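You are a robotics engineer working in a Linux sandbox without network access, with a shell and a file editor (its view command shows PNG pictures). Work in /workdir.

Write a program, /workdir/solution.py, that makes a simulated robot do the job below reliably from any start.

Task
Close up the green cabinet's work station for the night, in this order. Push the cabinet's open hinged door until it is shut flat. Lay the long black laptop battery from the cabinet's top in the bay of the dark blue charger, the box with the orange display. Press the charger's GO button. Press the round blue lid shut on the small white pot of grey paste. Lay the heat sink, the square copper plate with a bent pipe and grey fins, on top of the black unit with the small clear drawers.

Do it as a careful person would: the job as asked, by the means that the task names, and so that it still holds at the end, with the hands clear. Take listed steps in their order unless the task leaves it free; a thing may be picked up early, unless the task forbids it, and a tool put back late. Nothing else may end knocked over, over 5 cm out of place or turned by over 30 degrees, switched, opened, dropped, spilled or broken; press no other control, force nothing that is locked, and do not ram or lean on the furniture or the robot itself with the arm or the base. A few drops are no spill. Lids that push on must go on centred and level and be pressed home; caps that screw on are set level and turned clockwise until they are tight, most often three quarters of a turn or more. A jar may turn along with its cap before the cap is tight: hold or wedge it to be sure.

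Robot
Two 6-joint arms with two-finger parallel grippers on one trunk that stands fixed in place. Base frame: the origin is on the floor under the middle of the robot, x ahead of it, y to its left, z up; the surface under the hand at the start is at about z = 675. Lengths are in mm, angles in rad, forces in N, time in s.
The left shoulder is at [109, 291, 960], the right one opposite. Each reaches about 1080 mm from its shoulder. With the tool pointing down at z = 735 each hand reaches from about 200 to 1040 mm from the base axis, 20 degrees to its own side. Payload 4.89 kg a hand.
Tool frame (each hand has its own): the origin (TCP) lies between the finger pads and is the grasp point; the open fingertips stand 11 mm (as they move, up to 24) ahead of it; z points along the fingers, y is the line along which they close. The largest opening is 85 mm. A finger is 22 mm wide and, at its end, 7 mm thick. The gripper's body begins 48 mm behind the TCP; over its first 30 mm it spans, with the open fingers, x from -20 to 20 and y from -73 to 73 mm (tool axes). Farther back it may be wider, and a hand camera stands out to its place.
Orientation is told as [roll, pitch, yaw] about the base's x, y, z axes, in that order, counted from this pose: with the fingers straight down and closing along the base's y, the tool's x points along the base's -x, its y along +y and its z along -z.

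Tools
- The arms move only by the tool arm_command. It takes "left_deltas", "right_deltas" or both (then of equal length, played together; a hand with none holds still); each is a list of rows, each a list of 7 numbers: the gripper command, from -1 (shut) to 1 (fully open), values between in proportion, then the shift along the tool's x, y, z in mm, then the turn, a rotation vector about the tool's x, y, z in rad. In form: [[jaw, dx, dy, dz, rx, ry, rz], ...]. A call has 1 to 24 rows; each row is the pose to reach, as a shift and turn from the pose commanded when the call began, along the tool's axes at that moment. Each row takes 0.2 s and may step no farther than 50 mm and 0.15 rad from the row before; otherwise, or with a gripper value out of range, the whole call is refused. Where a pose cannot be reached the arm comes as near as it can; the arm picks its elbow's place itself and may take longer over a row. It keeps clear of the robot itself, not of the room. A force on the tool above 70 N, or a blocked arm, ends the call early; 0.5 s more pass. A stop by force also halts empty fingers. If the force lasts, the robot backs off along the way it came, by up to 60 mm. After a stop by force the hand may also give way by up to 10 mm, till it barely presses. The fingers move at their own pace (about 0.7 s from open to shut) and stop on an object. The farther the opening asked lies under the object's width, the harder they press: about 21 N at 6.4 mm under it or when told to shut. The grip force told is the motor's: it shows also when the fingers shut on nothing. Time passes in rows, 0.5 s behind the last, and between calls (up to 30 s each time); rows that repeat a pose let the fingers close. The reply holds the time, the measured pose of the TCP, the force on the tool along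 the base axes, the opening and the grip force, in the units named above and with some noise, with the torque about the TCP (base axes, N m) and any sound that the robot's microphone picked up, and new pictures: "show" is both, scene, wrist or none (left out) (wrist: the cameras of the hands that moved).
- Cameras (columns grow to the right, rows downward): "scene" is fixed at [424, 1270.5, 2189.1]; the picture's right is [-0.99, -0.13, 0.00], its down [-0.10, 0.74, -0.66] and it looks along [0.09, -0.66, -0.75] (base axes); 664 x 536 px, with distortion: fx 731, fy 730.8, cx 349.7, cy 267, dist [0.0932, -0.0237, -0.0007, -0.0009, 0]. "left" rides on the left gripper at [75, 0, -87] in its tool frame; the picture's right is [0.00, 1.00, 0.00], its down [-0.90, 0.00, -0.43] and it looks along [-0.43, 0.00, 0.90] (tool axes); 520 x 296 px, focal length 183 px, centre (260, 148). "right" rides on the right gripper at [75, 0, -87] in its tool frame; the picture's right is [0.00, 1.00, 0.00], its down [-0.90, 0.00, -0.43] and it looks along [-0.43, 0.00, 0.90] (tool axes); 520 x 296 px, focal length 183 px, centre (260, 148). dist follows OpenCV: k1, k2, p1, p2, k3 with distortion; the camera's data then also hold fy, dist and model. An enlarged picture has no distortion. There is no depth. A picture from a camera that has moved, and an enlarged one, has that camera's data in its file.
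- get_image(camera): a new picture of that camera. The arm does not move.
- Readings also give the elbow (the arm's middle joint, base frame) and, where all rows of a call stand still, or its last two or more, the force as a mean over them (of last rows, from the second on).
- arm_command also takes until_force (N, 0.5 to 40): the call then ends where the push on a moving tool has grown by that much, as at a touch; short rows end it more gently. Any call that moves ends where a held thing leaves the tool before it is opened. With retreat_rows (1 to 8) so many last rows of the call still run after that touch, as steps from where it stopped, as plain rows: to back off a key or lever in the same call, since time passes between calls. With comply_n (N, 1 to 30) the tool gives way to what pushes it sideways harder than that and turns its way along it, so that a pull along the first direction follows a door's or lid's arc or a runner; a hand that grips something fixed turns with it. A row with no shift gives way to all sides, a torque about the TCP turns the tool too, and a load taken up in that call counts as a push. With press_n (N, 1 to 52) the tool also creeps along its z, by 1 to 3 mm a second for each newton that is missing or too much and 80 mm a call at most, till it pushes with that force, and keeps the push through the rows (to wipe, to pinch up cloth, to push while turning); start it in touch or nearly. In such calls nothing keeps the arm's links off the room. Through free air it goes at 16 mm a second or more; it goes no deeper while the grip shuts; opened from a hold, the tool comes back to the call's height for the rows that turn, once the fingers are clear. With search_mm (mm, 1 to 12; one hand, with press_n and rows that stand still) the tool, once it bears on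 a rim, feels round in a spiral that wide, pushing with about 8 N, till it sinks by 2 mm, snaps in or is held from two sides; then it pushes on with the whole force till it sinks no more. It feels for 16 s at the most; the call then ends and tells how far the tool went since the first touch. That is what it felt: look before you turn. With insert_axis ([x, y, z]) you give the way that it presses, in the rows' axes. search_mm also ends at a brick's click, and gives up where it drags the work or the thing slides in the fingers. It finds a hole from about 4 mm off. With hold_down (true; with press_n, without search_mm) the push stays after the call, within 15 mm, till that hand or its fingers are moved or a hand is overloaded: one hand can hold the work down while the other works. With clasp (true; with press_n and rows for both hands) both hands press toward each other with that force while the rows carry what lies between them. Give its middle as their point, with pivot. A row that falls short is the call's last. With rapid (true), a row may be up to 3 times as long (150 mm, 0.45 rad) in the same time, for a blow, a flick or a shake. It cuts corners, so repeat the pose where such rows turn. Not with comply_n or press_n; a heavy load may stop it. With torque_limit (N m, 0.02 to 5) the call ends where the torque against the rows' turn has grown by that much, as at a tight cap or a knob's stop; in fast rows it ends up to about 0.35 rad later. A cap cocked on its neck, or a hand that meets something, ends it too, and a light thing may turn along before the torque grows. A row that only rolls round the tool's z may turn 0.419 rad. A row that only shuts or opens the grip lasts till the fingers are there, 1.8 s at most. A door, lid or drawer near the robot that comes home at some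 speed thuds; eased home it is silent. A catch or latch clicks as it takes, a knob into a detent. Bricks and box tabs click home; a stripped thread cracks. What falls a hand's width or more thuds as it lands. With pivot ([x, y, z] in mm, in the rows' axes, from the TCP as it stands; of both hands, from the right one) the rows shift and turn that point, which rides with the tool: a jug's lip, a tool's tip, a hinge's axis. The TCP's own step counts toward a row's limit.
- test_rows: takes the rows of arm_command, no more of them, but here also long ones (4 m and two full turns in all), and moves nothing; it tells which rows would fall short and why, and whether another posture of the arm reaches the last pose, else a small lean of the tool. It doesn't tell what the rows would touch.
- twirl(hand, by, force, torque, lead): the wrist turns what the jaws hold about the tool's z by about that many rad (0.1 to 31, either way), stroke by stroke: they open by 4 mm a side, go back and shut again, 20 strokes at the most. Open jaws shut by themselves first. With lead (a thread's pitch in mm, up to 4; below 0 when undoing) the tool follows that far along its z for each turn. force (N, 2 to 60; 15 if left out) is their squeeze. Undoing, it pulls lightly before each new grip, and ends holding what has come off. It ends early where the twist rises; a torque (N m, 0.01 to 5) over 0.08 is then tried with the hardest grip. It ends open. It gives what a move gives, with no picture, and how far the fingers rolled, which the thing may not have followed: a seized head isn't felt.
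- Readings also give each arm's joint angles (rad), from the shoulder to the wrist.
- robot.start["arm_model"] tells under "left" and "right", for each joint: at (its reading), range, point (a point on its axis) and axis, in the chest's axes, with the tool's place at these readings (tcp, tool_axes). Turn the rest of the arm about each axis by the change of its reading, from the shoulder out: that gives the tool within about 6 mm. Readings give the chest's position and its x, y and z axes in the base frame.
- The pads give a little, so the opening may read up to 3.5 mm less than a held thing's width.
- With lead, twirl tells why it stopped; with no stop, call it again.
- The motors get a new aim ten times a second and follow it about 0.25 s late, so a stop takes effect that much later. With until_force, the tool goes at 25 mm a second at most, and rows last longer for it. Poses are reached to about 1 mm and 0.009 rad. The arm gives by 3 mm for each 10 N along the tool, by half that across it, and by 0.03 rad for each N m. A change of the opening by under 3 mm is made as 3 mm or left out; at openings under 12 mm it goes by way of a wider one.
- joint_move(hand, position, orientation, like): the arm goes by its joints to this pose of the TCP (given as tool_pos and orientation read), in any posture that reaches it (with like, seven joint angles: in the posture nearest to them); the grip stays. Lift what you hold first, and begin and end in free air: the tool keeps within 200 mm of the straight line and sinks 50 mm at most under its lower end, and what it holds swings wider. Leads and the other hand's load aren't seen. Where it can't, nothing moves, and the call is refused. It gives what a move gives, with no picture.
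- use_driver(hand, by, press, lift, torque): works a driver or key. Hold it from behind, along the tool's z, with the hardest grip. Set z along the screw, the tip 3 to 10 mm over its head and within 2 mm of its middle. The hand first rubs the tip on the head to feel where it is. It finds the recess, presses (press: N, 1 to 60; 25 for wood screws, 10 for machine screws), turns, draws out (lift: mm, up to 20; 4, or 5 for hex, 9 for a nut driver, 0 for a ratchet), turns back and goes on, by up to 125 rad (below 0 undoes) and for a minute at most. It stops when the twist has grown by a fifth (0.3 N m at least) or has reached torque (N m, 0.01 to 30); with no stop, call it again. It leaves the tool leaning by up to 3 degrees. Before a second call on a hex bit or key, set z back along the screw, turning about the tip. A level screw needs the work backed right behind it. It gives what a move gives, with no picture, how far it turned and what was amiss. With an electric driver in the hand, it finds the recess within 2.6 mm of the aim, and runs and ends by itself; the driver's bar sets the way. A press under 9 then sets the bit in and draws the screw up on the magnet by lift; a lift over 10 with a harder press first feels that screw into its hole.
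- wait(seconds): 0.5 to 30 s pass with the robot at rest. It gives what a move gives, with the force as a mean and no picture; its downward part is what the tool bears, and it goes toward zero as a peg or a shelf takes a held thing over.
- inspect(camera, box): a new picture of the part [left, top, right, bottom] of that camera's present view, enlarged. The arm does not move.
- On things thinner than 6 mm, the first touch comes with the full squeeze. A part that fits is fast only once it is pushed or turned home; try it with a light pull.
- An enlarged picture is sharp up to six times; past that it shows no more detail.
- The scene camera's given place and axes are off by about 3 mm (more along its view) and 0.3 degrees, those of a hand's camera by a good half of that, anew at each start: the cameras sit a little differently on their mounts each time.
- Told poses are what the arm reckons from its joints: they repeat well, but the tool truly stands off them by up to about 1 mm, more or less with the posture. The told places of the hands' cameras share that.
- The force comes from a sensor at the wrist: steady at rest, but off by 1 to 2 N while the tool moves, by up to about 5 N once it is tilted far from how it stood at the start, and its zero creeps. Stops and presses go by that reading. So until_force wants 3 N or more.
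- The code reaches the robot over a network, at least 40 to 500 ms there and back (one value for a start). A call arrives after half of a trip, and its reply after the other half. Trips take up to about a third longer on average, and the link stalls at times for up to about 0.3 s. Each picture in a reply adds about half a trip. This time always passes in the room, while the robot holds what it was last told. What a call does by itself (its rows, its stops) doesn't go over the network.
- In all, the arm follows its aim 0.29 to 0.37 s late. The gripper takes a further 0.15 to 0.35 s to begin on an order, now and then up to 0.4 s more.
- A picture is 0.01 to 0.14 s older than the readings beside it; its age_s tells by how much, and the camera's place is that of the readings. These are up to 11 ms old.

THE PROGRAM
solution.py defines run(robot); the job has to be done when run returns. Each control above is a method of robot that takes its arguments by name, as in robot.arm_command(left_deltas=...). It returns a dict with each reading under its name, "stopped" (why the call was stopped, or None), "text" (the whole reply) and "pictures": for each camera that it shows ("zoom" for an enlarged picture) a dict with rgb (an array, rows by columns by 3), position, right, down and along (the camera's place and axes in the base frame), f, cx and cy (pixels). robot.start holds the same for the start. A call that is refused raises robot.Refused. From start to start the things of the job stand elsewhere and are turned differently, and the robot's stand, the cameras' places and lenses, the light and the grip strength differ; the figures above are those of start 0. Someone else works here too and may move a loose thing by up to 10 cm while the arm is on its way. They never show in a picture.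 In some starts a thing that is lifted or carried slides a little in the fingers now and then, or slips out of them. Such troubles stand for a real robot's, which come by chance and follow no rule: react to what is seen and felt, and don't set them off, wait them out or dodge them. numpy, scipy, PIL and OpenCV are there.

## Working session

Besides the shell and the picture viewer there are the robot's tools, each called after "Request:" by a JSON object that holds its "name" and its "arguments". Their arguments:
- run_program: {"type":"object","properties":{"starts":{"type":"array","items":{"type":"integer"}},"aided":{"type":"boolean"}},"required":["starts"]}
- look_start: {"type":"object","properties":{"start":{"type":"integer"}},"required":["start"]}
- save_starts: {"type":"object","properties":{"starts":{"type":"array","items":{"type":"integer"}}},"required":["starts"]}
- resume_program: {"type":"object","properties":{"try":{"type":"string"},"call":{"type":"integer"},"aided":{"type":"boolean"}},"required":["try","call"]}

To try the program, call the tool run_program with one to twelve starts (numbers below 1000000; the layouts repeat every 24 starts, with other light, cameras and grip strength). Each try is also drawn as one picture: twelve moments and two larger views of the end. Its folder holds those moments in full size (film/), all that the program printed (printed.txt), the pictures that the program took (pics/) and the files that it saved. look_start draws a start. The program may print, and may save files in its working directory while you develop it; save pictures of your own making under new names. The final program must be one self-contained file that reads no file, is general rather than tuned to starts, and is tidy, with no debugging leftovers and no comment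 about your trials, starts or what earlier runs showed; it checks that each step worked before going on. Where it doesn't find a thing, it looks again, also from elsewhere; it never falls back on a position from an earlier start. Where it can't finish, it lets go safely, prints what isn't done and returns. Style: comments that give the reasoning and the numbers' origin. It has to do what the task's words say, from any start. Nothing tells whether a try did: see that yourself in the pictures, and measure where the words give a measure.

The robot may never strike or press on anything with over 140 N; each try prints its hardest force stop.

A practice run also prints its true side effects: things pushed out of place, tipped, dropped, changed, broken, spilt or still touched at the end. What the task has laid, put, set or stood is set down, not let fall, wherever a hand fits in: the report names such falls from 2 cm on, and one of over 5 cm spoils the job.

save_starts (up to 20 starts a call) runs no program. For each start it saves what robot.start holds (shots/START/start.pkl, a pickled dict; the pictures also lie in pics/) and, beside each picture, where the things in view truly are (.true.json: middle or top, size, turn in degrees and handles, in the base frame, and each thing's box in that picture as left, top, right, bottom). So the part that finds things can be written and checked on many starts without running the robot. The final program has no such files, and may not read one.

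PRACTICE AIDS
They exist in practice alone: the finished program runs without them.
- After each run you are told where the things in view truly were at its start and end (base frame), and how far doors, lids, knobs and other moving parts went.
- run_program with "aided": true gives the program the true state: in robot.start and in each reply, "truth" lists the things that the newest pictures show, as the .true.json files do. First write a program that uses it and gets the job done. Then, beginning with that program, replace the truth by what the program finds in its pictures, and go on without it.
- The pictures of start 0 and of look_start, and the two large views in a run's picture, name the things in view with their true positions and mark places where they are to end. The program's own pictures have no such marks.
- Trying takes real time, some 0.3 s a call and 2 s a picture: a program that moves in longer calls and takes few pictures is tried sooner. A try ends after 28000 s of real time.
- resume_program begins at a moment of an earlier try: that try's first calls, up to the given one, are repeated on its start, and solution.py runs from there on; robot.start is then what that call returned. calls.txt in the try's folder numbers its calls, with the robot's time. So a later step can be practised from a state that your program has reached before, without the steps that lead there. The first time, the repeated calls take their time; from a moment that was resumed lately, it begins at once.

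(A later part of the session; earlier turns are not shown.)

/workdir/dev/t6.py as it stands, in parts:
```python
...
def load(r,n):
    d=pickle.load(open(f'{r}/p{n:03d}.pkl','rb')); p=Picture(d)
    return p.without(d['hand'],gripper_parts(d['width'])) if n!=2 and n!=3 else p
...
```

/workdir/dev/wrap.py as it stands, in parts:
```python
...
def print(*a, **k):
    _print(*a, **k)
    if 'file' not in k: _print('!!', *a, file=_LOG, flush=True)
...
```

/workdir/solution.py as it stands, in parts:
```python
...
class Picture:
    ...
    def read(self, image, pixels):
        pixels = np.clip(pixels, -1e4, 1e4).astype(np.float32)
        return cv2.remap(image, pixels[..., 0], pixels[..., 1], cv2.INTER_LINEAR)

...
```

View /workdir/dev/m.png

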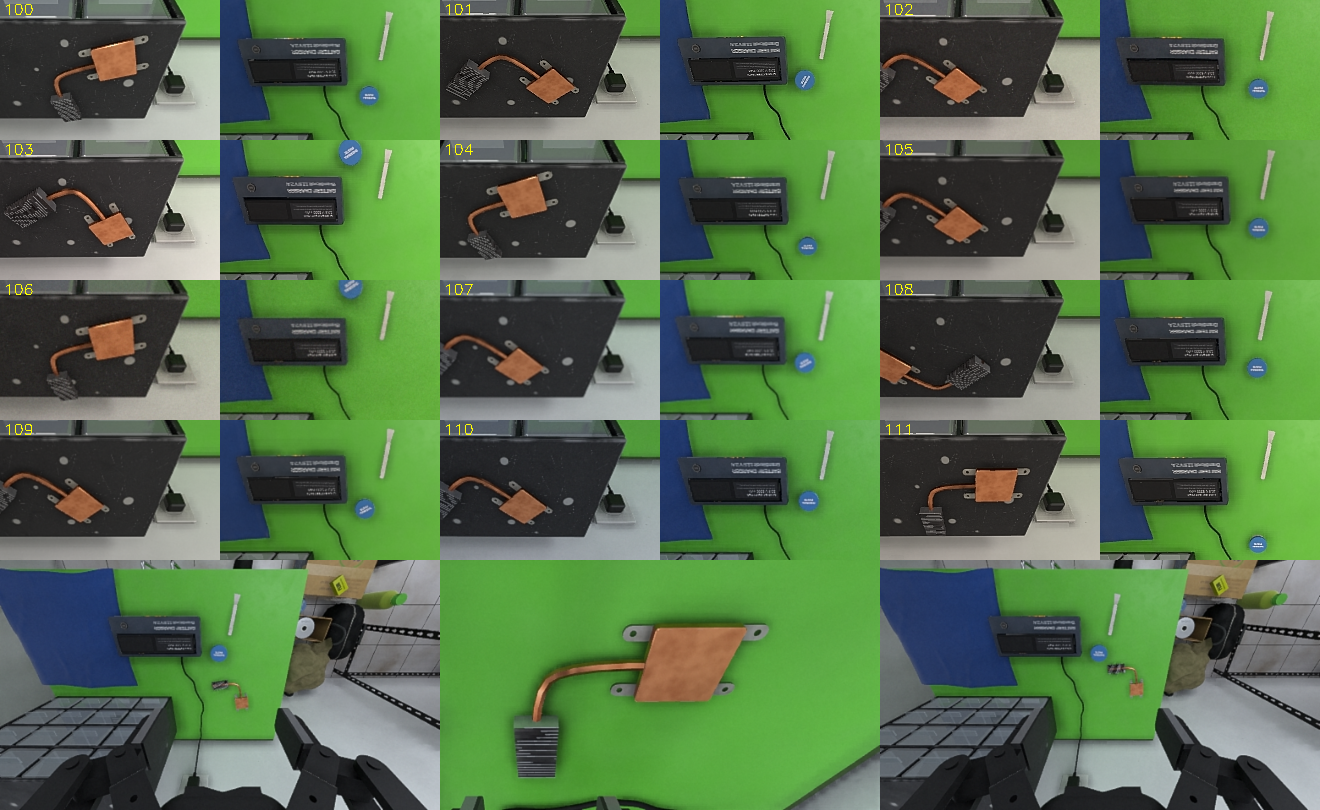

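Request:
{"name": "run_program", "arguments": {"starts": [112,113,114,115,116,117,118,119,120,121,122,123]}}

```text
start 112: the program ran to its end; ended at 233 s after 134 calls; force stops 0; side effects: none; picture: runs/030_start112/film.png
truly, at the start (base frame, mm): green cabinet left door middle [436.0, 393.0, 341.0], turned to 15.0 degrees (shut 0.0, open 100.0); high-capacity spare battery middle [797.0, 183.0, 684.0], turned -114.0 degrees; battery charger bay top [654.0, 200.0, 693.0], turned -90.0 degrees; charge button middle [606.0, 120.0, 707.0], slid to -0.0 (shut 0.0, open 2.0); thermal paste pot middle [699.0, 377.0, 685.0], turned -53.0 degrees; copper heat sink middle [830.0, 413.0, 680.0], turned -91.0 degrees; small parts cabinet top top [920.0, 10.0, 975.0], turned -90.0 degrees
truly, at the end (base frame, mm): green cabinet left door middle [485.0, 388.0, 341.0], turned to -0.0 degrees (shut 0.0, open 100.0); high-capacity spare battery middle [652.0, 200.0, 703.0], turned -90.0 degrees; battery charger bay top [654.0, 202.0, 693.0], turned -90.0 degrees; charge button middle [606.0, 121.0, 707.0], slid to -0.0 (shut 0.0, open 2.0); thermal paste pot middle [699.0, 378.0, 685.0], turned -53.0 degrees; copper heat sink middle [927.0, 57.0, 980.0], turned -135.0 degrees; small parts cabinet top top [920.0, 10.0, 975.0], turned -90.0 degrees; paste pot lid middle [699.0, 378.0, 693.0], turned -90.0 degrees; top left small parts cabinet drawer middle [915.0, 155.0, 923.0], slid to 0.0 (shut 0.0, open 125.0); plastic paste spreader middle [583.0, 414.0, 678.0], turned -10.0 degrees; second left small parts cabinet drawer middle [915.0, 155.0, 850.0], slid to 0.0 (shut 0.0, open 125.0); battery charger middle [637.0, 202.0, 690.0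], turned -90.0 degrees; top second small parts cabinet drawer middle [915.0, 58.0, 923.0], slid to 0.0 (shut 0.0, open 125.0); wireless card middle [881.0, 155.0, 761.0], turned -90.0 degrees; battery charger plug middle [1044.0, 300.0, 860.0], turned -90.0 degrees; third left small parts cabinet drawer middle [915.0, 155.0, 777.0], slid to 0.0 (shut 0.0, open 125.0)
truly, parts that move: green cabinet left door turns from 0 (shut) to 100 (open) degrees: 15 at the start, -0 to 15 on the way, -0 at the end; charge button slides from 0 (shut) to 2 (open) mm: -0 at the start, -0 to 1.4 on the way, -0 at the end; top left small parts cabinet drawer slides from 0 (shut) to 125 (open) mm: 0 at the start, 0 to 0 on the way, 0 at the end; second left small parts cabinet drawer slides from 0 (shut) to 125 (open) mm: 0 at the start, 0 to 0 on the way, 0 at the end; green cabinet right door turns from 0 (shut) to 100 (open) degrees: 0 at the start, 0 to 0 on the way, 0 at the end; top second small parts cabinet drawer slides from 0 (shut) to 125 (open) mm: 0 at the start, 0 to 0 on the way, 0 at the end; third left small parts cabinet drawer slides from 0 (shut) to 125 (open) mm: 0 at the start, 0 to 0 on the way, 0 at the end; second second small parts cabinet drawer slides from 0 (shut) to 125 (open) mm: 0 at the start, 0 to 0 on the way, 0 at the end
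lay the heat sink on the unit: the fingers didn't close on the heat sink
All done.

start 113: the program ran to its end; ended at 192 s after 119 calls; force stops 0; side effects: none; picture: runs/030_start113/film.png
truly, at the start (base frame, mm): green cabinet left door middle [436.0, 343.0, 341.0], turned to 15.0 degrees (shut 0.0, open 100.0); high-capacity spare battery middle [788.0, 107.0, 687.0], turned 101.0 degrees; battery charger bay top [655.0, 150.0, 693.0], turned -90.0 degrees; charge button middle [606.0, 70.0, 707.0], slid to -0.0 (shut 0.0, open 2.0); thermal paste pot middle [737.0, 321.0, 685.0], turned -140.0 degrees; copper heat sink middle [909.0, 362.0, 680.0], turned -146.0 degrees; small parts cabinet top top [920.0, -40.0, 975.0], turned -90.0 degrees
truly, at the end (base frame, mm): green cabinet left door middle [485.0, 338.0, 341.0], turned to -0.0 degrees (shut 0.0, open 100.0); high-capacity spare battery middle [655.0, 149.0, 703.0], turned -90.0 degrees; battery charger bay top [655.0, 148.0, 693.0], turned -90.0 degrees; charge button middle [605.0, 68.0, 707.0], slid to -0.0 (shut 0.0, open 2.0); thermal paste pot middle [739.0, 321.0, 685.0], turned -140.0 degrees; copper heat sink middle [930.0, 13.0, 980.0], turned -135.0 degrees; small parts cabinet top top [920.0, -40.0, 975.0], turned -90.0 degrees; paste pot lid middle [739.0, 321.0, 693.0], turned -90.0 degrees; top left small parts cabinet drawer middle [915.0, 105.0, 923.0], slid to 0.0 (shut 0.0, open 125.0); plastic paste spreader middle [583.0, 364.0, 678.0], turned -10.0 degrees; second left small parts cabinet drawer middle [915.0, 105.0, 850.0], slid to 0.0 (shut 0.0, open 125.0); battery charger middle [638.0, 148.0, 690.0], turned -90.0 degrees; wireless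 card middle [881.0, 105.0, 761.0], turned -90.0 degrees; top second small parts cabinet drawer middle [915.0, 8.0, 923.0], slid to 0.0 (shut 0.0, open 125.0); battery charger plug middle [1044.0, 250.0, 860.0], turned -90.0 degrees; third left small parts cabinet drawer middle [915.0, 105.0, 777.0], slid to 0.0 (shut 0.0, open 125.0)
truly, parts that move: green cabinet left door turns from 0 (shut) to 100 (open) degrees: 15 at the start, -0 to 15 on the way, -0 at the end; charge button slides from 0 (shut) to 2 (open) mm: -0 at the start, -0 to 1.4 on the way, -0 at the end; top left small parts cabinet drawer slides from 0 (shut) to 125 (open) mm: 0 at the start, 0 to 0 on the way, 0 at the end; second left small parts cabinet drawer slides from 0 (shut) to 125 (open) mm: 0 at the start, 0 to 0 on the way, 0 at the end; green cabinet right door turns from 0 (shut) to 100 (open) degrees: 0 at the start, 0 to 0 on the way, 0 at the end; top second small parts cabinet drawer slides from 0 (shut) to 125 (open) mm: 0 at the start, 0 to 0 on the way, 0 at the end; third left small parts cabinet drawer slides from 0 (shut) to 125 (open) mm: 0 at the start, 0 to 0 on the way, 0 at the end; second second small parts cabinet drawer slides from 0 (shut) to 125 (open) mm: 0 at the start, 0 to 0 on the way, 0 at the end
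All done.

start 114: the program ran to its end; ended at 201 s after 129 calls; force stops 0; side effects: none; picture: runs/030_start114/film.png
truly, at the start (base frame, mm): green cabinet left door middle [436.0, 243.0, 341.0], turned to 15.0 degrees (shut 0.0, open 100.0); high-capacity spare battery middle [763.0, 52.0, 689.0], turned -72.0 degrees; battery charger bay top [655.0, 50.0, 693.0], turned -90.0 degrees; charge button middle [606.0, -30.0, 707.0], slid to -0.0 (shut 0.0, open 2.0); thermal paste pot middle [521.0, 159.0, 685.0], turned -93.0 degrees; copper heat sink middle [921.0, 269.0, 680.0], turned -49.0 degrees; small parts cabinet top top [920.0, -140.0, 975.0], turned -90.0 degrees
truly, at the end (base frame, mm): green cabinet left door middle [485.0, 238.0, 341.0], turned to -0.0 degrees (shut 0.0, open 100.0); high-capacity spare battery middle [652.0, 55.0, 703.0], turned -89.0 degrees; battery charger bay top [653.0, 56.0, 693.0], turned -89.0 degrees; charge button middle [605.0, -25.0, 707.0], slid to -0.0 (shut 0.0, open 2.0); thermal paste pot middle [522.0, 159.0, 685.0], turned -93.0 degrees; copper heat sink middle [924.0, -92.0, 980.0], turned -134.0 degrees; top left small parts cabinet drawer middle [915.0, 5.0, 923.0], slid to 0.0 (shut 0.0, open 125.0); plastic paste spreader middle [583.0, 264.0, 678.0], turned -10.0 degrees; paste pot lid middle [522.0, 159.0, 693.0], turned -30.0 degrees; battery charger middle [636.0, 56.0, 690.0], turned -89.0 degrees; second left small parts cabinet drawer middle [915.0, 5.0, 850.0], slid to 0.0 (shut 0.0, open 125.0); top second small parts cabinet drawer middle [915.0, -92.0, 923.0], slid to 0.0 (shut 0.0, open 125.0)
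truly, parts that move: green cabinet left door turns from 0 (shut) to 100 (open) degrees: 15 at the start, -0 to 15 on the way, -0 at the end; charge button slides from 0 (shut) to 2 (open) mm: -0 at the start, -0 to 1.5 on the way, -0 at the end; top left small parts cabinet drawer slides from 0 (shut) to 125 (open) mm: 0 at the start, 0 to 0 on the way, 0 at the end; second left small parts cabinet drawer slides from 0 (shut) to 125 (open) mm: 0 at the start, 0 to 0 on the way, 0 at the end; top second small parts cabinet drawer slides from 0 (shut) to 125 (open) mm: 0 at the start, 0 to 0 on the way, 0 at the end; green cabinet right door turns from 0 (shut) to 100 (open) degrees: 0 at the start, 0 to 0 on the way, 0 at the end; third left small parts cabinet drawer slides from 0 (shut) to 125 (open) mm: 0 at the start, 0 to 0 on the way, 0 at the end; second second small parts cabinet drawer slides from 0 (shut) to 125 (open) mm: 0 at the start, 0 to 0 on the way, 0 at the end
All done.

start 115: the program ran to its end; ended at 234 s after 137 calls; force stops 0; side effects: none; picture: runs/030_start115/film.png
truly, at the start (base frame, mm): green cabinet left door middle [436.0, 293.0, 341.0], turned to 15.0 degrees (shut 0.0, open 100.0); high-capacity spare battery middle [797.0, 83.0, 684.0], turned -114.0 degrees; battery charger bay top [654.0, 100.0, 693.0], turned -90.0 degrees; charge button middle [606.0, 20.0, 707.0], slid to -0.0 (shut 0.0, open 2.0); thermal paste pot middle [508.0, 221.0, 685.0], turned -44.0 degrees; copper heat sink middle [823.0, 326.0, 680.0], turned -19.0 degrees; small parts cabinet top top [920.0, -90.0, 975.0], turned -90.0 degrees
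truly, at the end (base frame, mm): green cabinet left door middle [485.0, 288.0, 341.0], turned to -0.0 degrees (shut 0.0, open 100.0); high-capacity spare battery middle [652.0, 102.0, 703.0], turned -90.0 degrees; battery charger bay top [654.0, 104.0, 693.0], turned -90.0 degrees; charge button middle [606.0, 24.0, 707.0], slid to -0.0 (shut 0.0, open 2.0); thermal paste pot middle [509.0, 220.0, 685.0], turned -44.0 degrees; copper heat sink middle [928.0, -4.0, 980.0], turned -134.0 degrees; top left small parts cabinet drawer middle [915.0, 56.0, 923.0], slid to 0.0 (shut 0.0, open 125.0); plastic paste spreader middle [582.0, 315.0, 678.0], turned -10.0 degrees; paste pot lid middle [509.0, 220.0, 693.0], turned -120.0 degrees; second left small parts cabinet drawer middle [915.0, 56.0, 850.0], slid to 0.0 (shut 0.0, open 125.0); battery charger middle [637.0, 104.0, 690.0], turned -90.0 degrees; top second small parts cabinet drawer middle [915.0, -41.0, 923.0], slid to 0.0 (shut 0.0, open 125.0); battery charger plug middle [1044.0, 200.0, 860.0], turned -90.0 degrees; third left small parts cabinet drawer middle [915.0, 56.0, 777.0], slid to 0.0 (shut 0.0, open 125.0)
truly, parts that move: green cabinet left door turns from 0 (shut) to 100 (open) degrees: 15 at the start, -0 to 15 on the way, -0 at the end; charge button slides from 0 (shut) to 2 (open) mm: -0 at the start, -0 to 1.5 on the way, -0 at the end; top left small parts cabinet drawer slides from 0 (shut) to 125 (open) mm: 0 at the start, 0 to 0 on the way, 0 at the end; second left small parts cabinet drawer slides from 0 (shut) to 125 (open) mm: 0 at the start, 0 to 0 on the way, 0 at the end; top second small parts cabinet drawer slides from 0 (shut) to 125 (open) mm: 0 at the start, 0 to 0 on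 the way, 0 at the end; green cabinet right door turns from 0 (shut) to 100 (open) degrees: 0 at the start, 0 to 0 on the way, 0 at the end; third left small parts cabinet drawer slides from 0 (shut) to 125 (open) mm: 0 at the start, 0 to 0 on the way, 0 at the end; second second small parts cabinet drawer slides from 0 (shut) to 125 (open) mm: 0 at the start, 0 to 0 on the way, 0 at the end
All done.

start 116: the program ran to its end; ended at 174 s after 106 calls; force stops 0; side effects: none; picture: runs/030_start116/film.png
truly, at the start (base frame, mm): green cabinet left door middle [436.0, 293.0, 341.0], turned to 15.0 degrees (shut 0.0, open 100.0); high-capacity spare battery middle [751.0, 33.0, 687.0], turned 83.0 degrees; battery charger bay top [655.0, 100.0, 693.0], turned -90.0 degrees; charge button middle [606.0, 20.0, 707.0], slid to -0.0 (shut 0.0, open 2.0); thermal paste pot middle [690.0, 257.0, 685.0], turned -87.0 degrees; copper heat sink middle [948.0, 326.0, 680.0], turned -54.0 degrees; small parts cabinet top top [920.0, -90.0, 975.0], turned -90.0 degrees
truly, at the end (base frame, mm): green cabinet left door middle [485.0, 288.0, 341.0], turned to -0.0 degrees (shut 0.0, open 100.0); high-capacity spare battery middle [654.0, 101.0, 703.0], turned -89.0 degrees; battery charger bay top [655.0, 102.0, 693.0], turned -90.0 degrees; charge button middle [607.0, 21.0, 707.0], slid to -0.0 (shut 0.0, open 2.0); thermal paste pot middle [691.0, 257.0, 685.0], turned -87.0 degrees; copper heat sink middle [927.0, -35.0, 980.0], turned -134.0 degrees; small parts cabinet top top [920.0, -90.0, 975.0], turned -90.0 degrees; paste pot lid middle [691.0, 257.0, 693.0], turned -60.0 degrees; top left small parts cabinet drawer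 middle [915.0, 56.0, 923.0], slid to 0.0 (shut 0.0, open 125.0); plastic paste spreader middle [582.0, 315.0, 678.0], turned -10.0 degrees; second left small parts cabinet drawer middle [915.0, 56.0, 850.0], slid to 0.0 (shut 0.0, open 125.0); battery charger middle [638.0, 102.0, 690.0], turned -90.0 degrees; wireless card middle [880.0, 56.0, 761.0], turned -90.0 degrees; top second small parts cabinet drawer middle [915.0, -41.0, 923.0], slid to 0.0 (shut 0.0, open 125.0); battery charger plug middle [1044.0, 200.0, 860.0], turned -90.0 degrees; third left small parts cabinet drawer middle [915.0, 56.0, 777.0], slid to 0.0 (shut 0.0, open 125.0)
truly, parts that move: green cabinet left door turns from 0 (shut) to 100 (open) degrees: 15 at the start, -0 to 15 on the way, -0 at the end; charge button slides from 0 (shut) to 2 (open) mm: -0 at the start, -0 to 1.5 on the way, -0 at the end; top left small parts cabinet drawer slides from 0 (shut) to 125 (open) mm: 0 at the start, 0 to 0 on the way, 0 at the end; second left small parts cabinet drawer slides from 0 (shut) to 125 (open) mm: 0 at the start, 0 to 0 on the way, 0 at the end; green cabinet right door turns from 0 (shut) to 100 (open) degrees: 0 at the start, 0 to 0 on the way, 0 at the end; top second small parts cabinet drawer slides from 0 (shut) to 125 (open) mm: 0 at the start, 0 to 0 on the way, 0 at the end; third left small parts cabinet drawer slides from 0 (shut) to 125 (open) mm: 0 at the start, 0 to 0 on the way, 0 at the end; second second small parts cabinet drawer slides from 0 (shut) to 125 (open) mm: 0 at the start, 0 to 0 on the way, 0 at the end
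All done.

start 117: the program ran to its end; ended at 187 s after 117 calls; force stops 0; side effects: none; picture: runs/030_start117/film.png
truly, at the start (base frame, mm): green cabinet left door middle [436.0, 293.0, 341.0], turned to 15.0 degrees (shut 0.0, open 100.0); high-capacity spare battery middle [794.0, 32.0, 687.0], turned -78.0 degrees; battery charger bay top [655.0, 100.0, 693.0], turned -90.0 degrees; charge button middle [606.0, 20.0, 707.0], slid to -0.0 (shut 0.0, open 2.0); thermal paste pot middle [728.0, 264.0, 685.0], turned 157.0 degrees; copper heat sink middle [836.0, 291.0, 680.0], turned -90.0 degrees; small parts cabinet top top [920.0, -90.0, 975.0], turned -90.0 degrees
truly, at the end (base frame, mm): green cabinet left door middle [485.0, 288.0, 341.0], turned to -0.0 degrees (shut 0.0, open 100.0); high-capacity spare battery middle [651.0, 101.0, 703.0], turned -89.0 degrees; battery charger bay top [652.0, 102.0, 693.0], turned -89.0 degrees; charge button middle [605.0, 21.0, 708.0], slid to -0.0 (shut 0.0, open 2.0); thermal paste pot middle [730.0, 263.0, 685.0], turned 156.0 degrees; copper heat sink middle [919.0, 23.0, 980.0], turned -179.0 degrees; small parts cabinet top top [920.0, -90.0, 975.0], turned -90.0 degrees; paste pot lid middle [730.0, 263.0, 693.0], turned -90.0 degrees; top left small parts cabinet drawer middle [915.0, 55.0, 923.0], slid to 0.0 (shut 0.0, open 125.0); plastic paste spreader middle [583.0, 314.0, 678.0], turned -10.0 degrees; second left small parts cabinet drawer middle [915.0, 55.0, 850.0], slid to 0.0 (shut 0.0, open 125.0); battery charger middle [635.0, 102.0, 690.0], turned -89.0 degrees; top second small parts cabinet drawer middle [915.0, -42.0, 923.0], slid to 0.0 (shut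 0.0, open 125.0); battery charger plug middle [1044.0, 200.0, 860.0], turned -90.0 degrees; third left small parts cabinet drawer middle [915.0, 55.0, 777.0], slid to 0.0 (shut 0.0, open 125.0); battery charger cord middle [908.0, 195.0, 703.0]
truly, parts that move: green cabinet left door turns from 0 (shut) to 100 (open) degrees: 15 at the start, -0 to 15 on the way, -0 at the end; charge button slides from 0 (shut) to 2 (open) mm: -0 at the start, -0 to 1.5 on the way, -0 at the end; top left small parts cabinet drawer slides from 0 (shut) to 125 (open) mm: 0 at the start, 0 to 0 on the way, 0 at the end; second left small parts cabinet drawer slides from 0 (shut) to 125 (open) mm: 0 at the start, 0 to 0 on the way, 0 at the end; top second small parts cabinet drawer slides from 0 (shut) to 125 (open) mm: 0 at the start, 0 to 0 on the way, 0 at the end; third left small parts cabinet drawer slides from 0 (shut) to 125 (open) mm: 0 at the start, 0 to 0 on the way, 0 at the end; green cabinet right door turns from 0 (shut) to 100 (open) degrees: 0 at the start, 0 to 0 on the way, 0 at the end; second second small parts cabinet drawer slides from 0 (shut) to 125 (open) mm: 0 at the start, 0 to 0 on the way, 0 at the end
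All done.

start 118: the program ran to its end; ended at 304 s after 173 calls; force stops 0; side effects: none; picture: runs/030_start118/film.png
truly, at the start (base frame, mm): green cabinet left door middle [436.0, 293.0, 341.0], turned to 15.0 degrees (shut 0.0, open 100.0); high-capacity spare battery middle [802.0, 60.0, 686.0], turned 97.0 degrees; battery charger bay top [655.0, 100.0, 693.0], turned -90.0 degrees; charge button middle [606.0, 20.0, 707.0], slid to -0.0 (shut 0.0, open 2.0); thermal paste pot middle [593.0, 260.0, 685.0], turned 180.0 degrees; copper heat sink middle [809.0, 299.0, 680.0], turned -76.0 degrees; small parts cabinet top top [920.0, -90.0, 975.0], turned -90.0 degrees
truly, at the end (base frame, mm): green cabinet left door middle [485.0, 288.0, 341.0], turned to -0.0 degrees (shut 0.0, open 100.0); high-capacity spare battery middle [653.0, 101.0, 704.0], turned -90.0 degrees; battery charger bay top [655.0, 101.0, 694.0], turned -90.0 degrees; charge button middle [606.0, 21.0, 709.0], slid to -0.0 (shut 0.0, open 2.0); thermal paste pot middle [593.0, 260.0, 685.0], turned 180.0 degrees; copper heat sink middle [926.0, -5.0, 980.0], turned -135.0 degrees; small parts cabinet top top [920.0, -90.0, 975.0], turned -90.0 degrees; paste pot lid middle [593.0, 260.0, 693.0], turned -30.0 degrees; top left small parts cabinet drawer middle [915.0, 56.0, 923.0], slid to 0.0 (shut 0.0, open 125.0); plastic paste spreader middle [582.0, 315.0, 678.0], turned -10.0 degrees; battery charger middle [638.0, 101.0, 691.0], turned -90.0 degrees; second left small parts cabinet drawer middle [915.0, 56.0, 850.0], slid to 0.0 (shut 0.0, open 125.0); wireless card middle [880.0, 56.0, 761.0], turned -90.0 degrees; top second small parts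 cabinet drawer middle [915.0, -41.0, 923.0], slid to 0.0 (shut 0.0, open 125.0); battery charger plug middle [1044.0, 200.0, 860.0], turned -90.0 degrees
truly, parts that move: green cabinet left door turns from 0 (shut) to 100 (open) degrees: 15 at the start, -0 to 15 on the way, -0 at the end; charge button slides from 0 (shut) to 2 (open) mm: -0 at the start, -0 to 1.5 on the way, -0 at the end; top left small parts cabinet drawer slides from 0 (shut) to 125 (open) mm: 0 at the start, 0 to 0 on the way, 0 at the end; second left small parts cabinet drawer slides from 0 (shut) to 125 (open) mm: 0 at the start, 0 to 0 on the way, 0 at the end; top second small parts cabinet drawer slides from 0 (shut) to 125 (open) mm: 0 at the start, 0 to 0 on the way, 0 at the end; green cabinet right door turns from 0 (shut) to 100 (open) degrees: 0 at the start, 0 to 0 on the way, 0 at the end; third left small parts cabinet drawer slides from 0 (shut) to 125 (open) mm: 0 at the start, 0 to 0 on the way, 0 at the end; second second small parts cabinet drawer slides from 0 (shut) to 125 (open) mm: 0 at the start, 0 to 0 on the way, 0 at the end
lay the battery in the charger: the battery slipped out of the fingers
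lay the battery in the charger: the battery isn't where it was
lay the heat sink on the unit: the heat sink slipped out of the fingers
All done.

start 119: the program ran to its end; ended at 320 s after 171 calls; force stops 0; side effects: none; picture: runs/030_start119/film.png
truly, at the start (base frame, mm): green cabinet left door middle [436.0, 243.0, 341.0], turned to 15.0 degrees (shut 0.0, open 100.0); high-capacity spare battery middle [797.0, 33.0, 684.0], turned -114.0 degrees; battery charger bay top [654.0, 50.0, 693.0], turned -90.0 degrees; charge button middle [606.0, -30.0, 707.0], slid to -0.0 (shut 0.0, open 2.0); thermal paste pot middle [532.0, 151.0, 685.0], turned 39.0 degrees; copper heat sink middle [888.0, 267.0, 680.0], turned -118.0 degrees; small parts cabinet top top [920.0, -140.0, 975.0], turned -90.0 degrees
truly, at the end (base frame, mm): green cabinet left door middle [485.0, 238.0, 341.0], turned to -0.0 degrees (shut 0.0, open 100.0); high-capacity spare battery middle [652.0, 56.0, 703.0], turned -90.0 degrees; battery charger bay top [654.0, 57.0, 694.0], turned -90.0 degrees; charge button middle [605.0, -23.0, 708.0], slid to -0.0 (shut 0.0, open 2.0); thermal paste pot middle [532.0, 151.0, 685.0], turned 38.0 degrees; copper heat sink middle [916.0, -61.0, 980.0], turned -74.0 degrees; small parts cabinet top top [920.0, -140.0, 975.0], turned -90.0 degrees; top left small parts cabinet drawer middle [915.0, 5.0, 923.0], slid to 0.0 (shut 0.0, open 125.0); plastic paste spreader middle [583.0, 264.0, 678.0], turned -10.0 degrees; paste pot lid middle [532.0, 151.0, 693.0], turned -180.0 degrees; battery charger middle [637.0, 57.0, 691.0], turned -90.0 degrees; second left small parts cabinet drawer middle [915.0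, 5.0, 850.0], slid to 0.0 (shut 0.0, open 125.0); top second small parts cabinet drawer middle [915.0, -92.0, 923.0], slid to 0.0 (shut 0.0, open 125.0)
truly, parts that move: green cabinet left door turns from 0 (shut) to 100 (open) degrees: 15 at the start, -0 to 15 on the way, -0 at the end; charge button slides from 0 (shut) to 2 (open) mm: -0 at the start, -0 to 1.5 on the way, -0 at the end; top left small parts cabinet drawer slides from 0 (shut) to 125 (open) mm: 0 at the start, 0 to 0 on the way, 0 at the end; second left small parts cabinet drawer slides from 0 (shut) to 125 (open) mm: 0 at the start, 0 to 0 on the way, 0 at the end; top second small parts cabinet drawer slides from 0 (shut) to 125 (open) mm: 0 at the start, 0 to 0 on the way, 0 at the end; green cabinet right door turns from 0 (shut) to 100 (open) degrees: 0 at the start, 0 to 0 on the way, 0 at the end; third left small parts cabinet drawer slides from 0 (shut) to 125 (open) mm: 0 at the start, 0 to 0 on the way, 0 at the end; second second small parts cabinet drawer slides from 0 (shut) to 125 (open) mm: 0 at the start, 0 to 0 on the way, 0 at the end
lay the heat sink on the unit: the heat sink slipped out of the fingers
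lay the heat sink on the unit: no grasp on the heat sink
All done.

start 120: the program ran to its end; ended at 189 s after 117 calls; force stops 0; side effects: none; picture: runs/030_start120/film.png
truly, at the start (base frame, mm): green cabinet left door middle [436.0, 343.0, 341.0], turned to 15.0 degrees (shut 0.0, open 100.0); high-capacity spare battery middle [780.0, 115.0, 689.0], turned -91.0 degrees; battery charger bay top [655.0, 150.0, 693.0], turned -90.0 degrees; charge button middle [606.0, 70.0, 707.0], slid to -0.0 (shut 0.0, open 2.0); thermal paste pot middle [724.0, 321.0, 685.0], turned -137.0 degrees; copper heat sink middle [836.0, 339.0, 680.0], turned 88.0 degrees; small parts cabinet top top [920.0, -40.0, 975.0], turned -90.0 degrees
truly, at the end (base frame, mm): green cabinet left door middle [485.0, 338.0, 341.0], turned to -0.0 degrees (shut 0.0, open 100.0); high-capacity spare battery middle [654.0, 154.0, 703.0], turned -90.0 degrees; battery charger bay top [656.0, 154.0, 693.0], turned -90.0 degrees; charge button middle [607.0, 74.0, 707.0], slid to -0.0 (shut 0.0, open 2.0); thermal paste pot middle [725.0, 321.0, 685.0], turned -137.0 degrees; copper heat sink middle [920.0, 12.0, 980.0], turned 46.0 degrees; small parts cabinet top top [920.0, -40.0, 975.0], turned -90.0 degrees; paste pot lid middle [725.0, 321.0, 693.0], turned -90.0 degrees; top left small parts cabinet drawer middle [915.0, 105.0, 923.0], slid to 0.0 (shut 0.0, open 125.0); plastic paste spreader middle [583.0, 364.0, 678.0], turned -10.0 degrees; battery charger middle [639.0, 154.0, 690.0], turned -90.0 degrees; second left small parts cabinet drawer middle [915.0, 105.0, 850.0], slid to 0.0 (shut 0.0, open 125.0); wireless card middle [881.0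, 105.0, 761.0], turned -90.0 degrees; top second small parts cabinet drawer middle [915.0, 8.0, 923.0], slid to 0.0 (shut 0.0, open 125.0); battery charger plug middle [1044.0, 250.0, 860.0], turned -90.0 degrees
truly, parts that move: green cabinet left door turns from 0 (shut) to 100 (open) degrees: 15 at the start, -0 to 15 on the way, -0 at the end; charge button slides from 0 (shut) to 2 (open) mm: -0 at the start, -0 to 1.5 on the way, -0 at the end; top left small parts cabinet drawer slides from 0 (shut) to 125 (open) mm: 0 at the start, 0 to 0 on the way, 0 at the end; second left small parts cabinet drawer slides from 0 (shut) to 125 (open) mm: 0 at the start, 0 to 0 on the way, 0 at the end; top second small parts cabinet drawer slides from 0 (shut) to 125 (open) mm: 0 at the start, 0 to 0 on the way, 0 at the end; green cabinet right door turns from 0 (shut) to 100 (open) degrees: 0 at the start, 0 to 0 on the way, 0 at the end; third left small parts cabinet drawer slides from 0 (shut) to 125 (open) mm: 0 at the start, 0 to 0 on the way, 0 at the end; second second small parts cabinet drawer slides from 0 (shut) to 125 (open) mm: 0 at the start, 0 to 0 on the way, 0 at the end
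All done.

start 121: the program ran to its end; ended at 230 s after 118 calls; force stops 0; side effects: none; picture: runs/030_start121/film.png
truly, at the start (base frame, mm): green cabinet left door middle [436.0, 243.0, 341.0], turned to 15.0 degrees (shut 0.0, open 100.0); high-capacity spare battery middle [811.0, -3.0, 686.0], turned 91.0 degrees; battery charger bay top [655.0, 50.0, 693.0], turned -90.0 degrees; charge button middle [606.0, -30.0, 707.0], slid to -0.0 (shut 0.0, open 2.0); thermal paste pot middle [731.0, 222.0, 685.0], turned -101.0 degrees; copper heat sink middle [950.0, 260.0, 680.0], turned 21.0 degrees
truly, at the end (base frame, mm): green cabinet left door middle [485.0, 238.0, 341.0], turned to -0.0 degrees (shut 0.0, open 100.0); high-capacity spare battery middle [656.0, 44.0, 703.0], turned -90.0 degrees; battery charger bay top [655.0, 44.0, 693.0], turned -91.0 degrees; charge button middle [605.0, -35.0, 707.0], slid to -0.0 (shut 0.0, open 2.0); thermal paste pot middle [734.0, 222.0, 685.0], turned -101.0 degrees; copper heat sink middle [925.0, -31.0, 980.0], turned -74.0 degrees; paste pot lid middle [734.0, 222.0, 693.0], turned -90.0 degrees; top left small parts cabinet drawer middle [915.0, 5.0, 923.0], slid to 0.0 (shut 0.0, open 125.0); plastic paste spreader middle [583.0, 264.0, 678.0], turned -10.0 degrees; second left small parts cabinet drawer middle [915.0, 5.0, 850.0], slid to 0.0 (shut 0.0, open 125.0); battery charger middle [638.0, 44.0, 690.0], turned -91.0 degrees; wireless card middle [881.0, 5.0, 761.0], turned -90.0 degrees; top second small parts cabinet drawer middle [915.0, -92.0, 923.0], slid to 0.0 (shut 0.0, open 125.0); battery charger plug middle [1044.0, 150.0, 860.0], turned -90.0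 degrees; third left small parts cabinet drawer middle [915.0, 5.0, 777.0], slid to 0.0 (shut 0.0, open 125.0)
truly, parts that move: green cabinet left door turns from 0 (shut) to 100 (open) degrees: 15 at the start, -0 to 15 on the way, -0 at the end; charge button slides from 0 (shut) to 2 (open) mm: -0 at the start, -0 to 1.5 on the way, -0 at the end; top left small parts cabinet drawer slides from 0 (shut) to 125 (open) mm: 0 at the start, 0 to 0 on the way, 0 at the end; second left small parts cabinet drawer slides from 0 (shut) to 125 (open) mm: 0 at the start, 0 to 0 on the way, 0 at the end; top second small parts cabinet drawer slides from 0 (shut) to 125 (open) mm: 0 at the start, 0 to 0 on the way, 0 at the end; green cabinet right door turns from 0 (shut) to 100 (open) degrees: 0 at the start, 0 to 0 on the way, 0 at the end; third left small parts cabinet drawer slides from 0 (shut) to 125 (open) mm: 0 at the start, 0 to 0 on the way, 0 at the end; second second small parts cabinet drawer slides from 0 (shut) to 125 (open) mm: 0 at the start, 0 to 0 on the way, 0 at the end
All done.

start 122: the program ran to its end; ended at 232 s after 127 calls; force stops 0; side effects: none; picture: runs/030_start122/film.png
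truly, at the start (base frame, mm): green cabinet left door middle [436.0, 393.0, 341.0], turned to 15.0 degrees (shut 0.0, open 100.0); high-capacity spare battery middle [797.0, 183.0, 684.0], turned -114.0 degrees; battery charger bay top [654.0, 200.0, 693.0], turned -90.0 degrees; charge button middle [606.0, 120.0, 707.0], slid to -0.0 (shut 0.0, open 2.0); thermal paste pot middle [521.0, 322.0, 685.0], turned -140.0 degrees; copper heat sink middle [834.0, 413.0, 680.0], turned -168.0 degrees; small parts cabinet top top [920.0, 10.0, 975.0], turned -90.0 degrees
truly, at the end (base frame, mm): green cabinet left door middle [485.0, 388.0, 341.0], turned to -0.0 degrees (shut 0.0, open 100.0); high-capacity spare battery middle [652.0, 202.0, 703.0], turned -89.0 degrees; battery charger bay top [654.0, 201.0, 693.0], turned -89.0 degrees; charge button middle [606.0, 121.0, 707.0], slid to -0.0 (shut 0.0, open 2.0); thermal paste pot middle [522.0, 322.0, 685.0], turned -139.0 degrees; copper heat sink middle [930.0, 66.0, 980.0], turned -135.0 degrees; top left small parts cabinet drawer middle [915.0, 155.0, 923.0], slid to 0.0 (shut 0.0, open 125.0); paste pot lid middle [522.0, 322.0, 693.0], turned -68.0 degrees; plastic paste spreader middle [583.0, 414.0, 678.0], turned -10.0 degrees; second left small parts cabinet drawer middle [915.0, 155.0, 850.0], slid to 0.0 (shut 0.0, open 125.0); battery charger middle [637.0, 201.0, 690.0], turned -89.0 degrees; top second small parts cabinet drawer middle [915.0, 58.0, 923.0], slid to 0.0 (shut 0.0, open 125.0); wireless card middle [881.0, 155.0, 761.0], turned -90.0 degrees; battery charger plug middle [1044.0, 300.0, 860.0], turned -90.0 degrees; third left small parts cabinet drawer middle [915.0, 155.0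, 777.0], slid to 0.0 (shut 0.0, open 125.0)
truly, parts that move: green cabinet left door turns from 0 (shut) to 100 (open) degrees: 15 at the start, -0 to 15 on the way, -0 at the end; charge button slides from 0 (shut) to 2 (open) mm: -0 at the start, -0 to 1.5 on the way, -0 at the end; top left small parts cabinet drawer slides from 0 (shut) to 125 (open) mm: 0 at the start, 0 to 0 on the way, 0 at the end; second left small parts cabinet drawer slides from 0 (shut) to 125 (open) mm: 0 at the start, 0 to 0 on the way, 0 at the end; top second small parts cabinet drawer slides from 0 (shut) to 125 (open) mm: 0 at the start, 0 to 0 on the way, 0 at the end; third left small parts cabinet drawer slides from 0 (shut) to 125 (open) mm: 0 at the start, 0 to 0 on the way, 0 at the end; green cabinet right door turns from 0 (shut) to 100 (open) degrees: 0 at the start, 0 to 0 on the way, 0 at the end; second second small parts cabinet drawer slides from 0 (shut) to 125 (open) mm: 0 at the start, 0 to 0 on the way, 0 at the end
All done.

start 123: the program ran to its end; ended at 223 s after 134 calls; force stops 0; side effects: none; picture: runs/030_start123/film.png
truly, at the start (base frame, mm): green cabinet left door middle [436.0, 343.0, 341.0], turned to 15.0 degrees (shut 0.0, open 100.0); high-capacity spare battery middle [813.0, 87.0, 687.0], turned -90.0 degrees; battery charger bay top [655.0, 150.0, 693.0], turned -90.0 degrees; charge button middle [606.0, 70.0, 707.0], slid to -0.0 (shut 0.0, open 2.0); thermal paste pot middle [733.0, 311.0, 685.0], turned 73.0 degrees; copper heat sink middle [872.0, 367.0, 680.0], turned -89.0 degrees; small parts cabinet top top [920.0, -40.0, 975.0], turned -90.0 degrees
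truly, at the end (base frame, mm): green cabinet left door middle [485.0, 338.0, 341.0], turned to -0.0 degrees (shut 0.0, open 100.0); high-capacity spare battery middle [653.0, 152.0, 703.0], turned -90.0 degrees; battery charger bay top [655.0, 151.0, 693.0], turned -90.0 degrees; charge button middle [607.0, 71.0, 707.0], slid to -0.0 (shut 0.0, open 2.0); thermal paste pot middle [735.0, 311.0, 685.0], turned 73.0 degrees; copper heat sink middle [929.0, 11.0, 980.0], turned -135.0 degrees; small parts cabinet top top [920.0, -40.0, 975.0], turned -90.0 degrees; paste pot lid middle [735.0, 311.0, 693.0], turned -90.0 degrees; top left small parts cabinet drawer middle [915.0, 105.0, 923.0], slid to 0.0 (shut 0.0, open 125.0); plastic paste spreader middle [583.0, 364.0, 678.0], turned -10.0 degrees; battery charger middle [638.0, 151.0, 690.0], turned -90.0 degrees; second left small parts cabinet drawer middle [915.0, 105.0, 850.0], slid to 0.0 (shut 0.0, open 125.0); top second small parts cabinet drawer middle [915.0, 8.0, 923.0], slid to 0.0 (shut 0.0, open 125.0); wireless card middle [881.0, 105.0, 761.0], turned -90.0 degrees; battery charger plug middle [1044.0, 250.0, 860.0], turned -90.0 degrees
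truly, parts that move: green cabinet left door turns from 0 (shut) to 100 (open) degrees: 15 at the start, -0 to 15 on the way, -0 at the end; charge button slides from 0 (shut) to 2 (open) mm: -0 at the start, -0 to 1.5 on the way, -0 at the end; top left small parts cabinet drawer slides from 0 (shut) to 125 (open) mm: 0 at the start, 0 to 0 on the way, 0 at the end; second left small parts cabinet drawer slides from 0 (shut) to 125 (open) mm: 0 at the start, 0 to 0 on the way, 0 at the end; top second small parts cabinet drawer slides from 0 (shut) to 125 (open) mm: 0 at the start, 0 to 0 on the way, 0 at the end; green cabinet right door turns from 0 (shut) to 100 (open) degrees: 0 at the start, 0 to 0 on the way, 0 at the end; third left small parts cabinet drawer slides from 0 (shut) to 125 (open) mm: 0 at the start, 0 to 0 on the way, 0 at the end; second second small parts cabinet drawer slides from 0 (shut) to 125 (open) mm: 0 at the start, 0 to 0 on the way, 0 at the end
lay the battery in the charger: the battery slipped out of the fingers
All done.
```

```bash
cd /workdir; cmp solution.py dev/main_v6.py && cmp solution.py runs/030_start123/solution.py && echo same; python3 - <<'E'
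import glob,cv2,numpy as np,json
T=[]
for s in range(112,124):
    f=sorted(glob.glob(f'runs/030_start{s}/pics/*_left.png'))
    a=cv2.imread(f[-2])[30:170,150:370]; b=cv2.imread(f[-1])[20:160,110:330]
    t=np.hstack([a,b]); cv2.putText(t,str(s),(3,14),0,.5,(0,255,255),1); T.append(t)
cv2.imwrite('dev/m.png',np.vstack([np.hstack(T[k:k+3]) for k in range(0,12,3)]))
for f in sorted(glob.glob('runs/030_start119/pics/*_zoom.json'))[-17:]:
    print(f[-13:-10],np.round(json.load(open(f))['position']).astype(int),end='; ')
E
```

```text
same
126 [865 260 916]; 129 [729 294 797]; 145 [858 270 908]; 147 [924 419 821]; 150 [759 230 796]; 153 [924 419 820]; 155 [759 230 796]; 159 [924 418 820]; 161 [759 230 796]; 165 [924 418 820]; 167 [759 230 796]; 170 [924 418 820]; 173 [759 230 796]; 176 [923 419 820]; 178 [758 230 796]; 187 [857 211 908]; 190 [923 416 820]; 
```

View /workdir/dev/m.png

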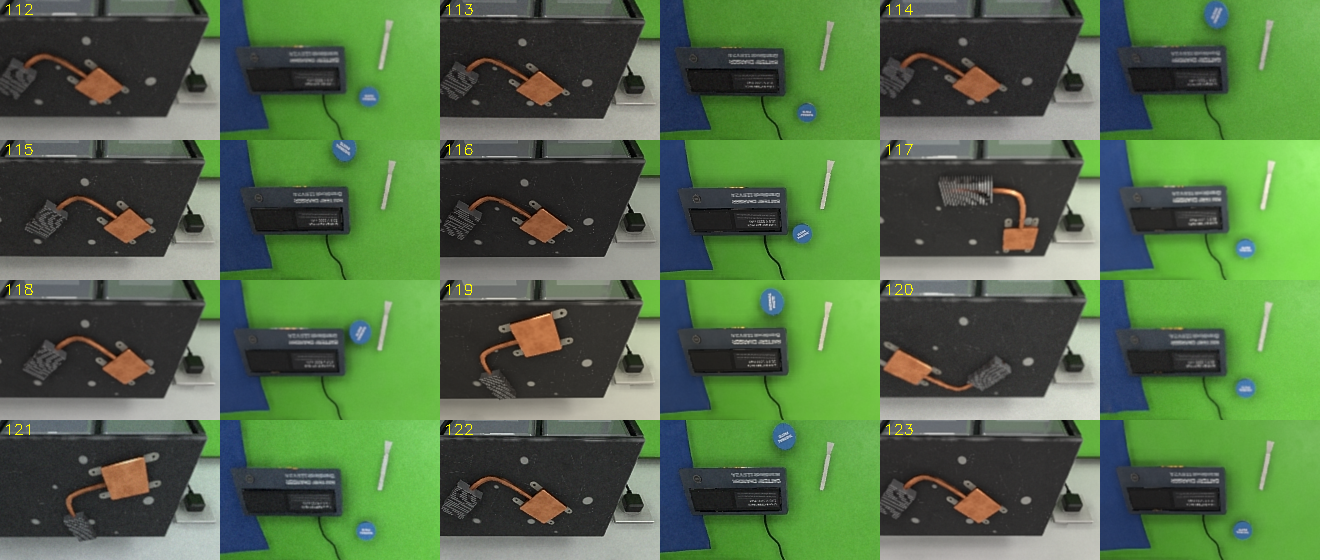

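```bash
cd /workdir && cmp solution.py dev/main_v6.py && echo "same as tested build" && ls -l solution.py && wc -l solution.py && python3 -c "import ast;ast.parse(open('solution.py').read());print('parses')" && grep -nE "open\(|truth|pickle|imwrite|\.save\(|np\.load|imread" solution.py; grep -nE "^(import|from) " solution.py
```

```text
same as tested build
-rw-r--r-- 1 agent agent 68693 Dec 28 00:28 solution.py
1344 solution.py
parses
11:import collections
12:import itertools
13:import math
15:import cv2
16:import numpy as np
17:from scipy.optimize import linprog
18:from scipy.spatial.transform import Rotation
```

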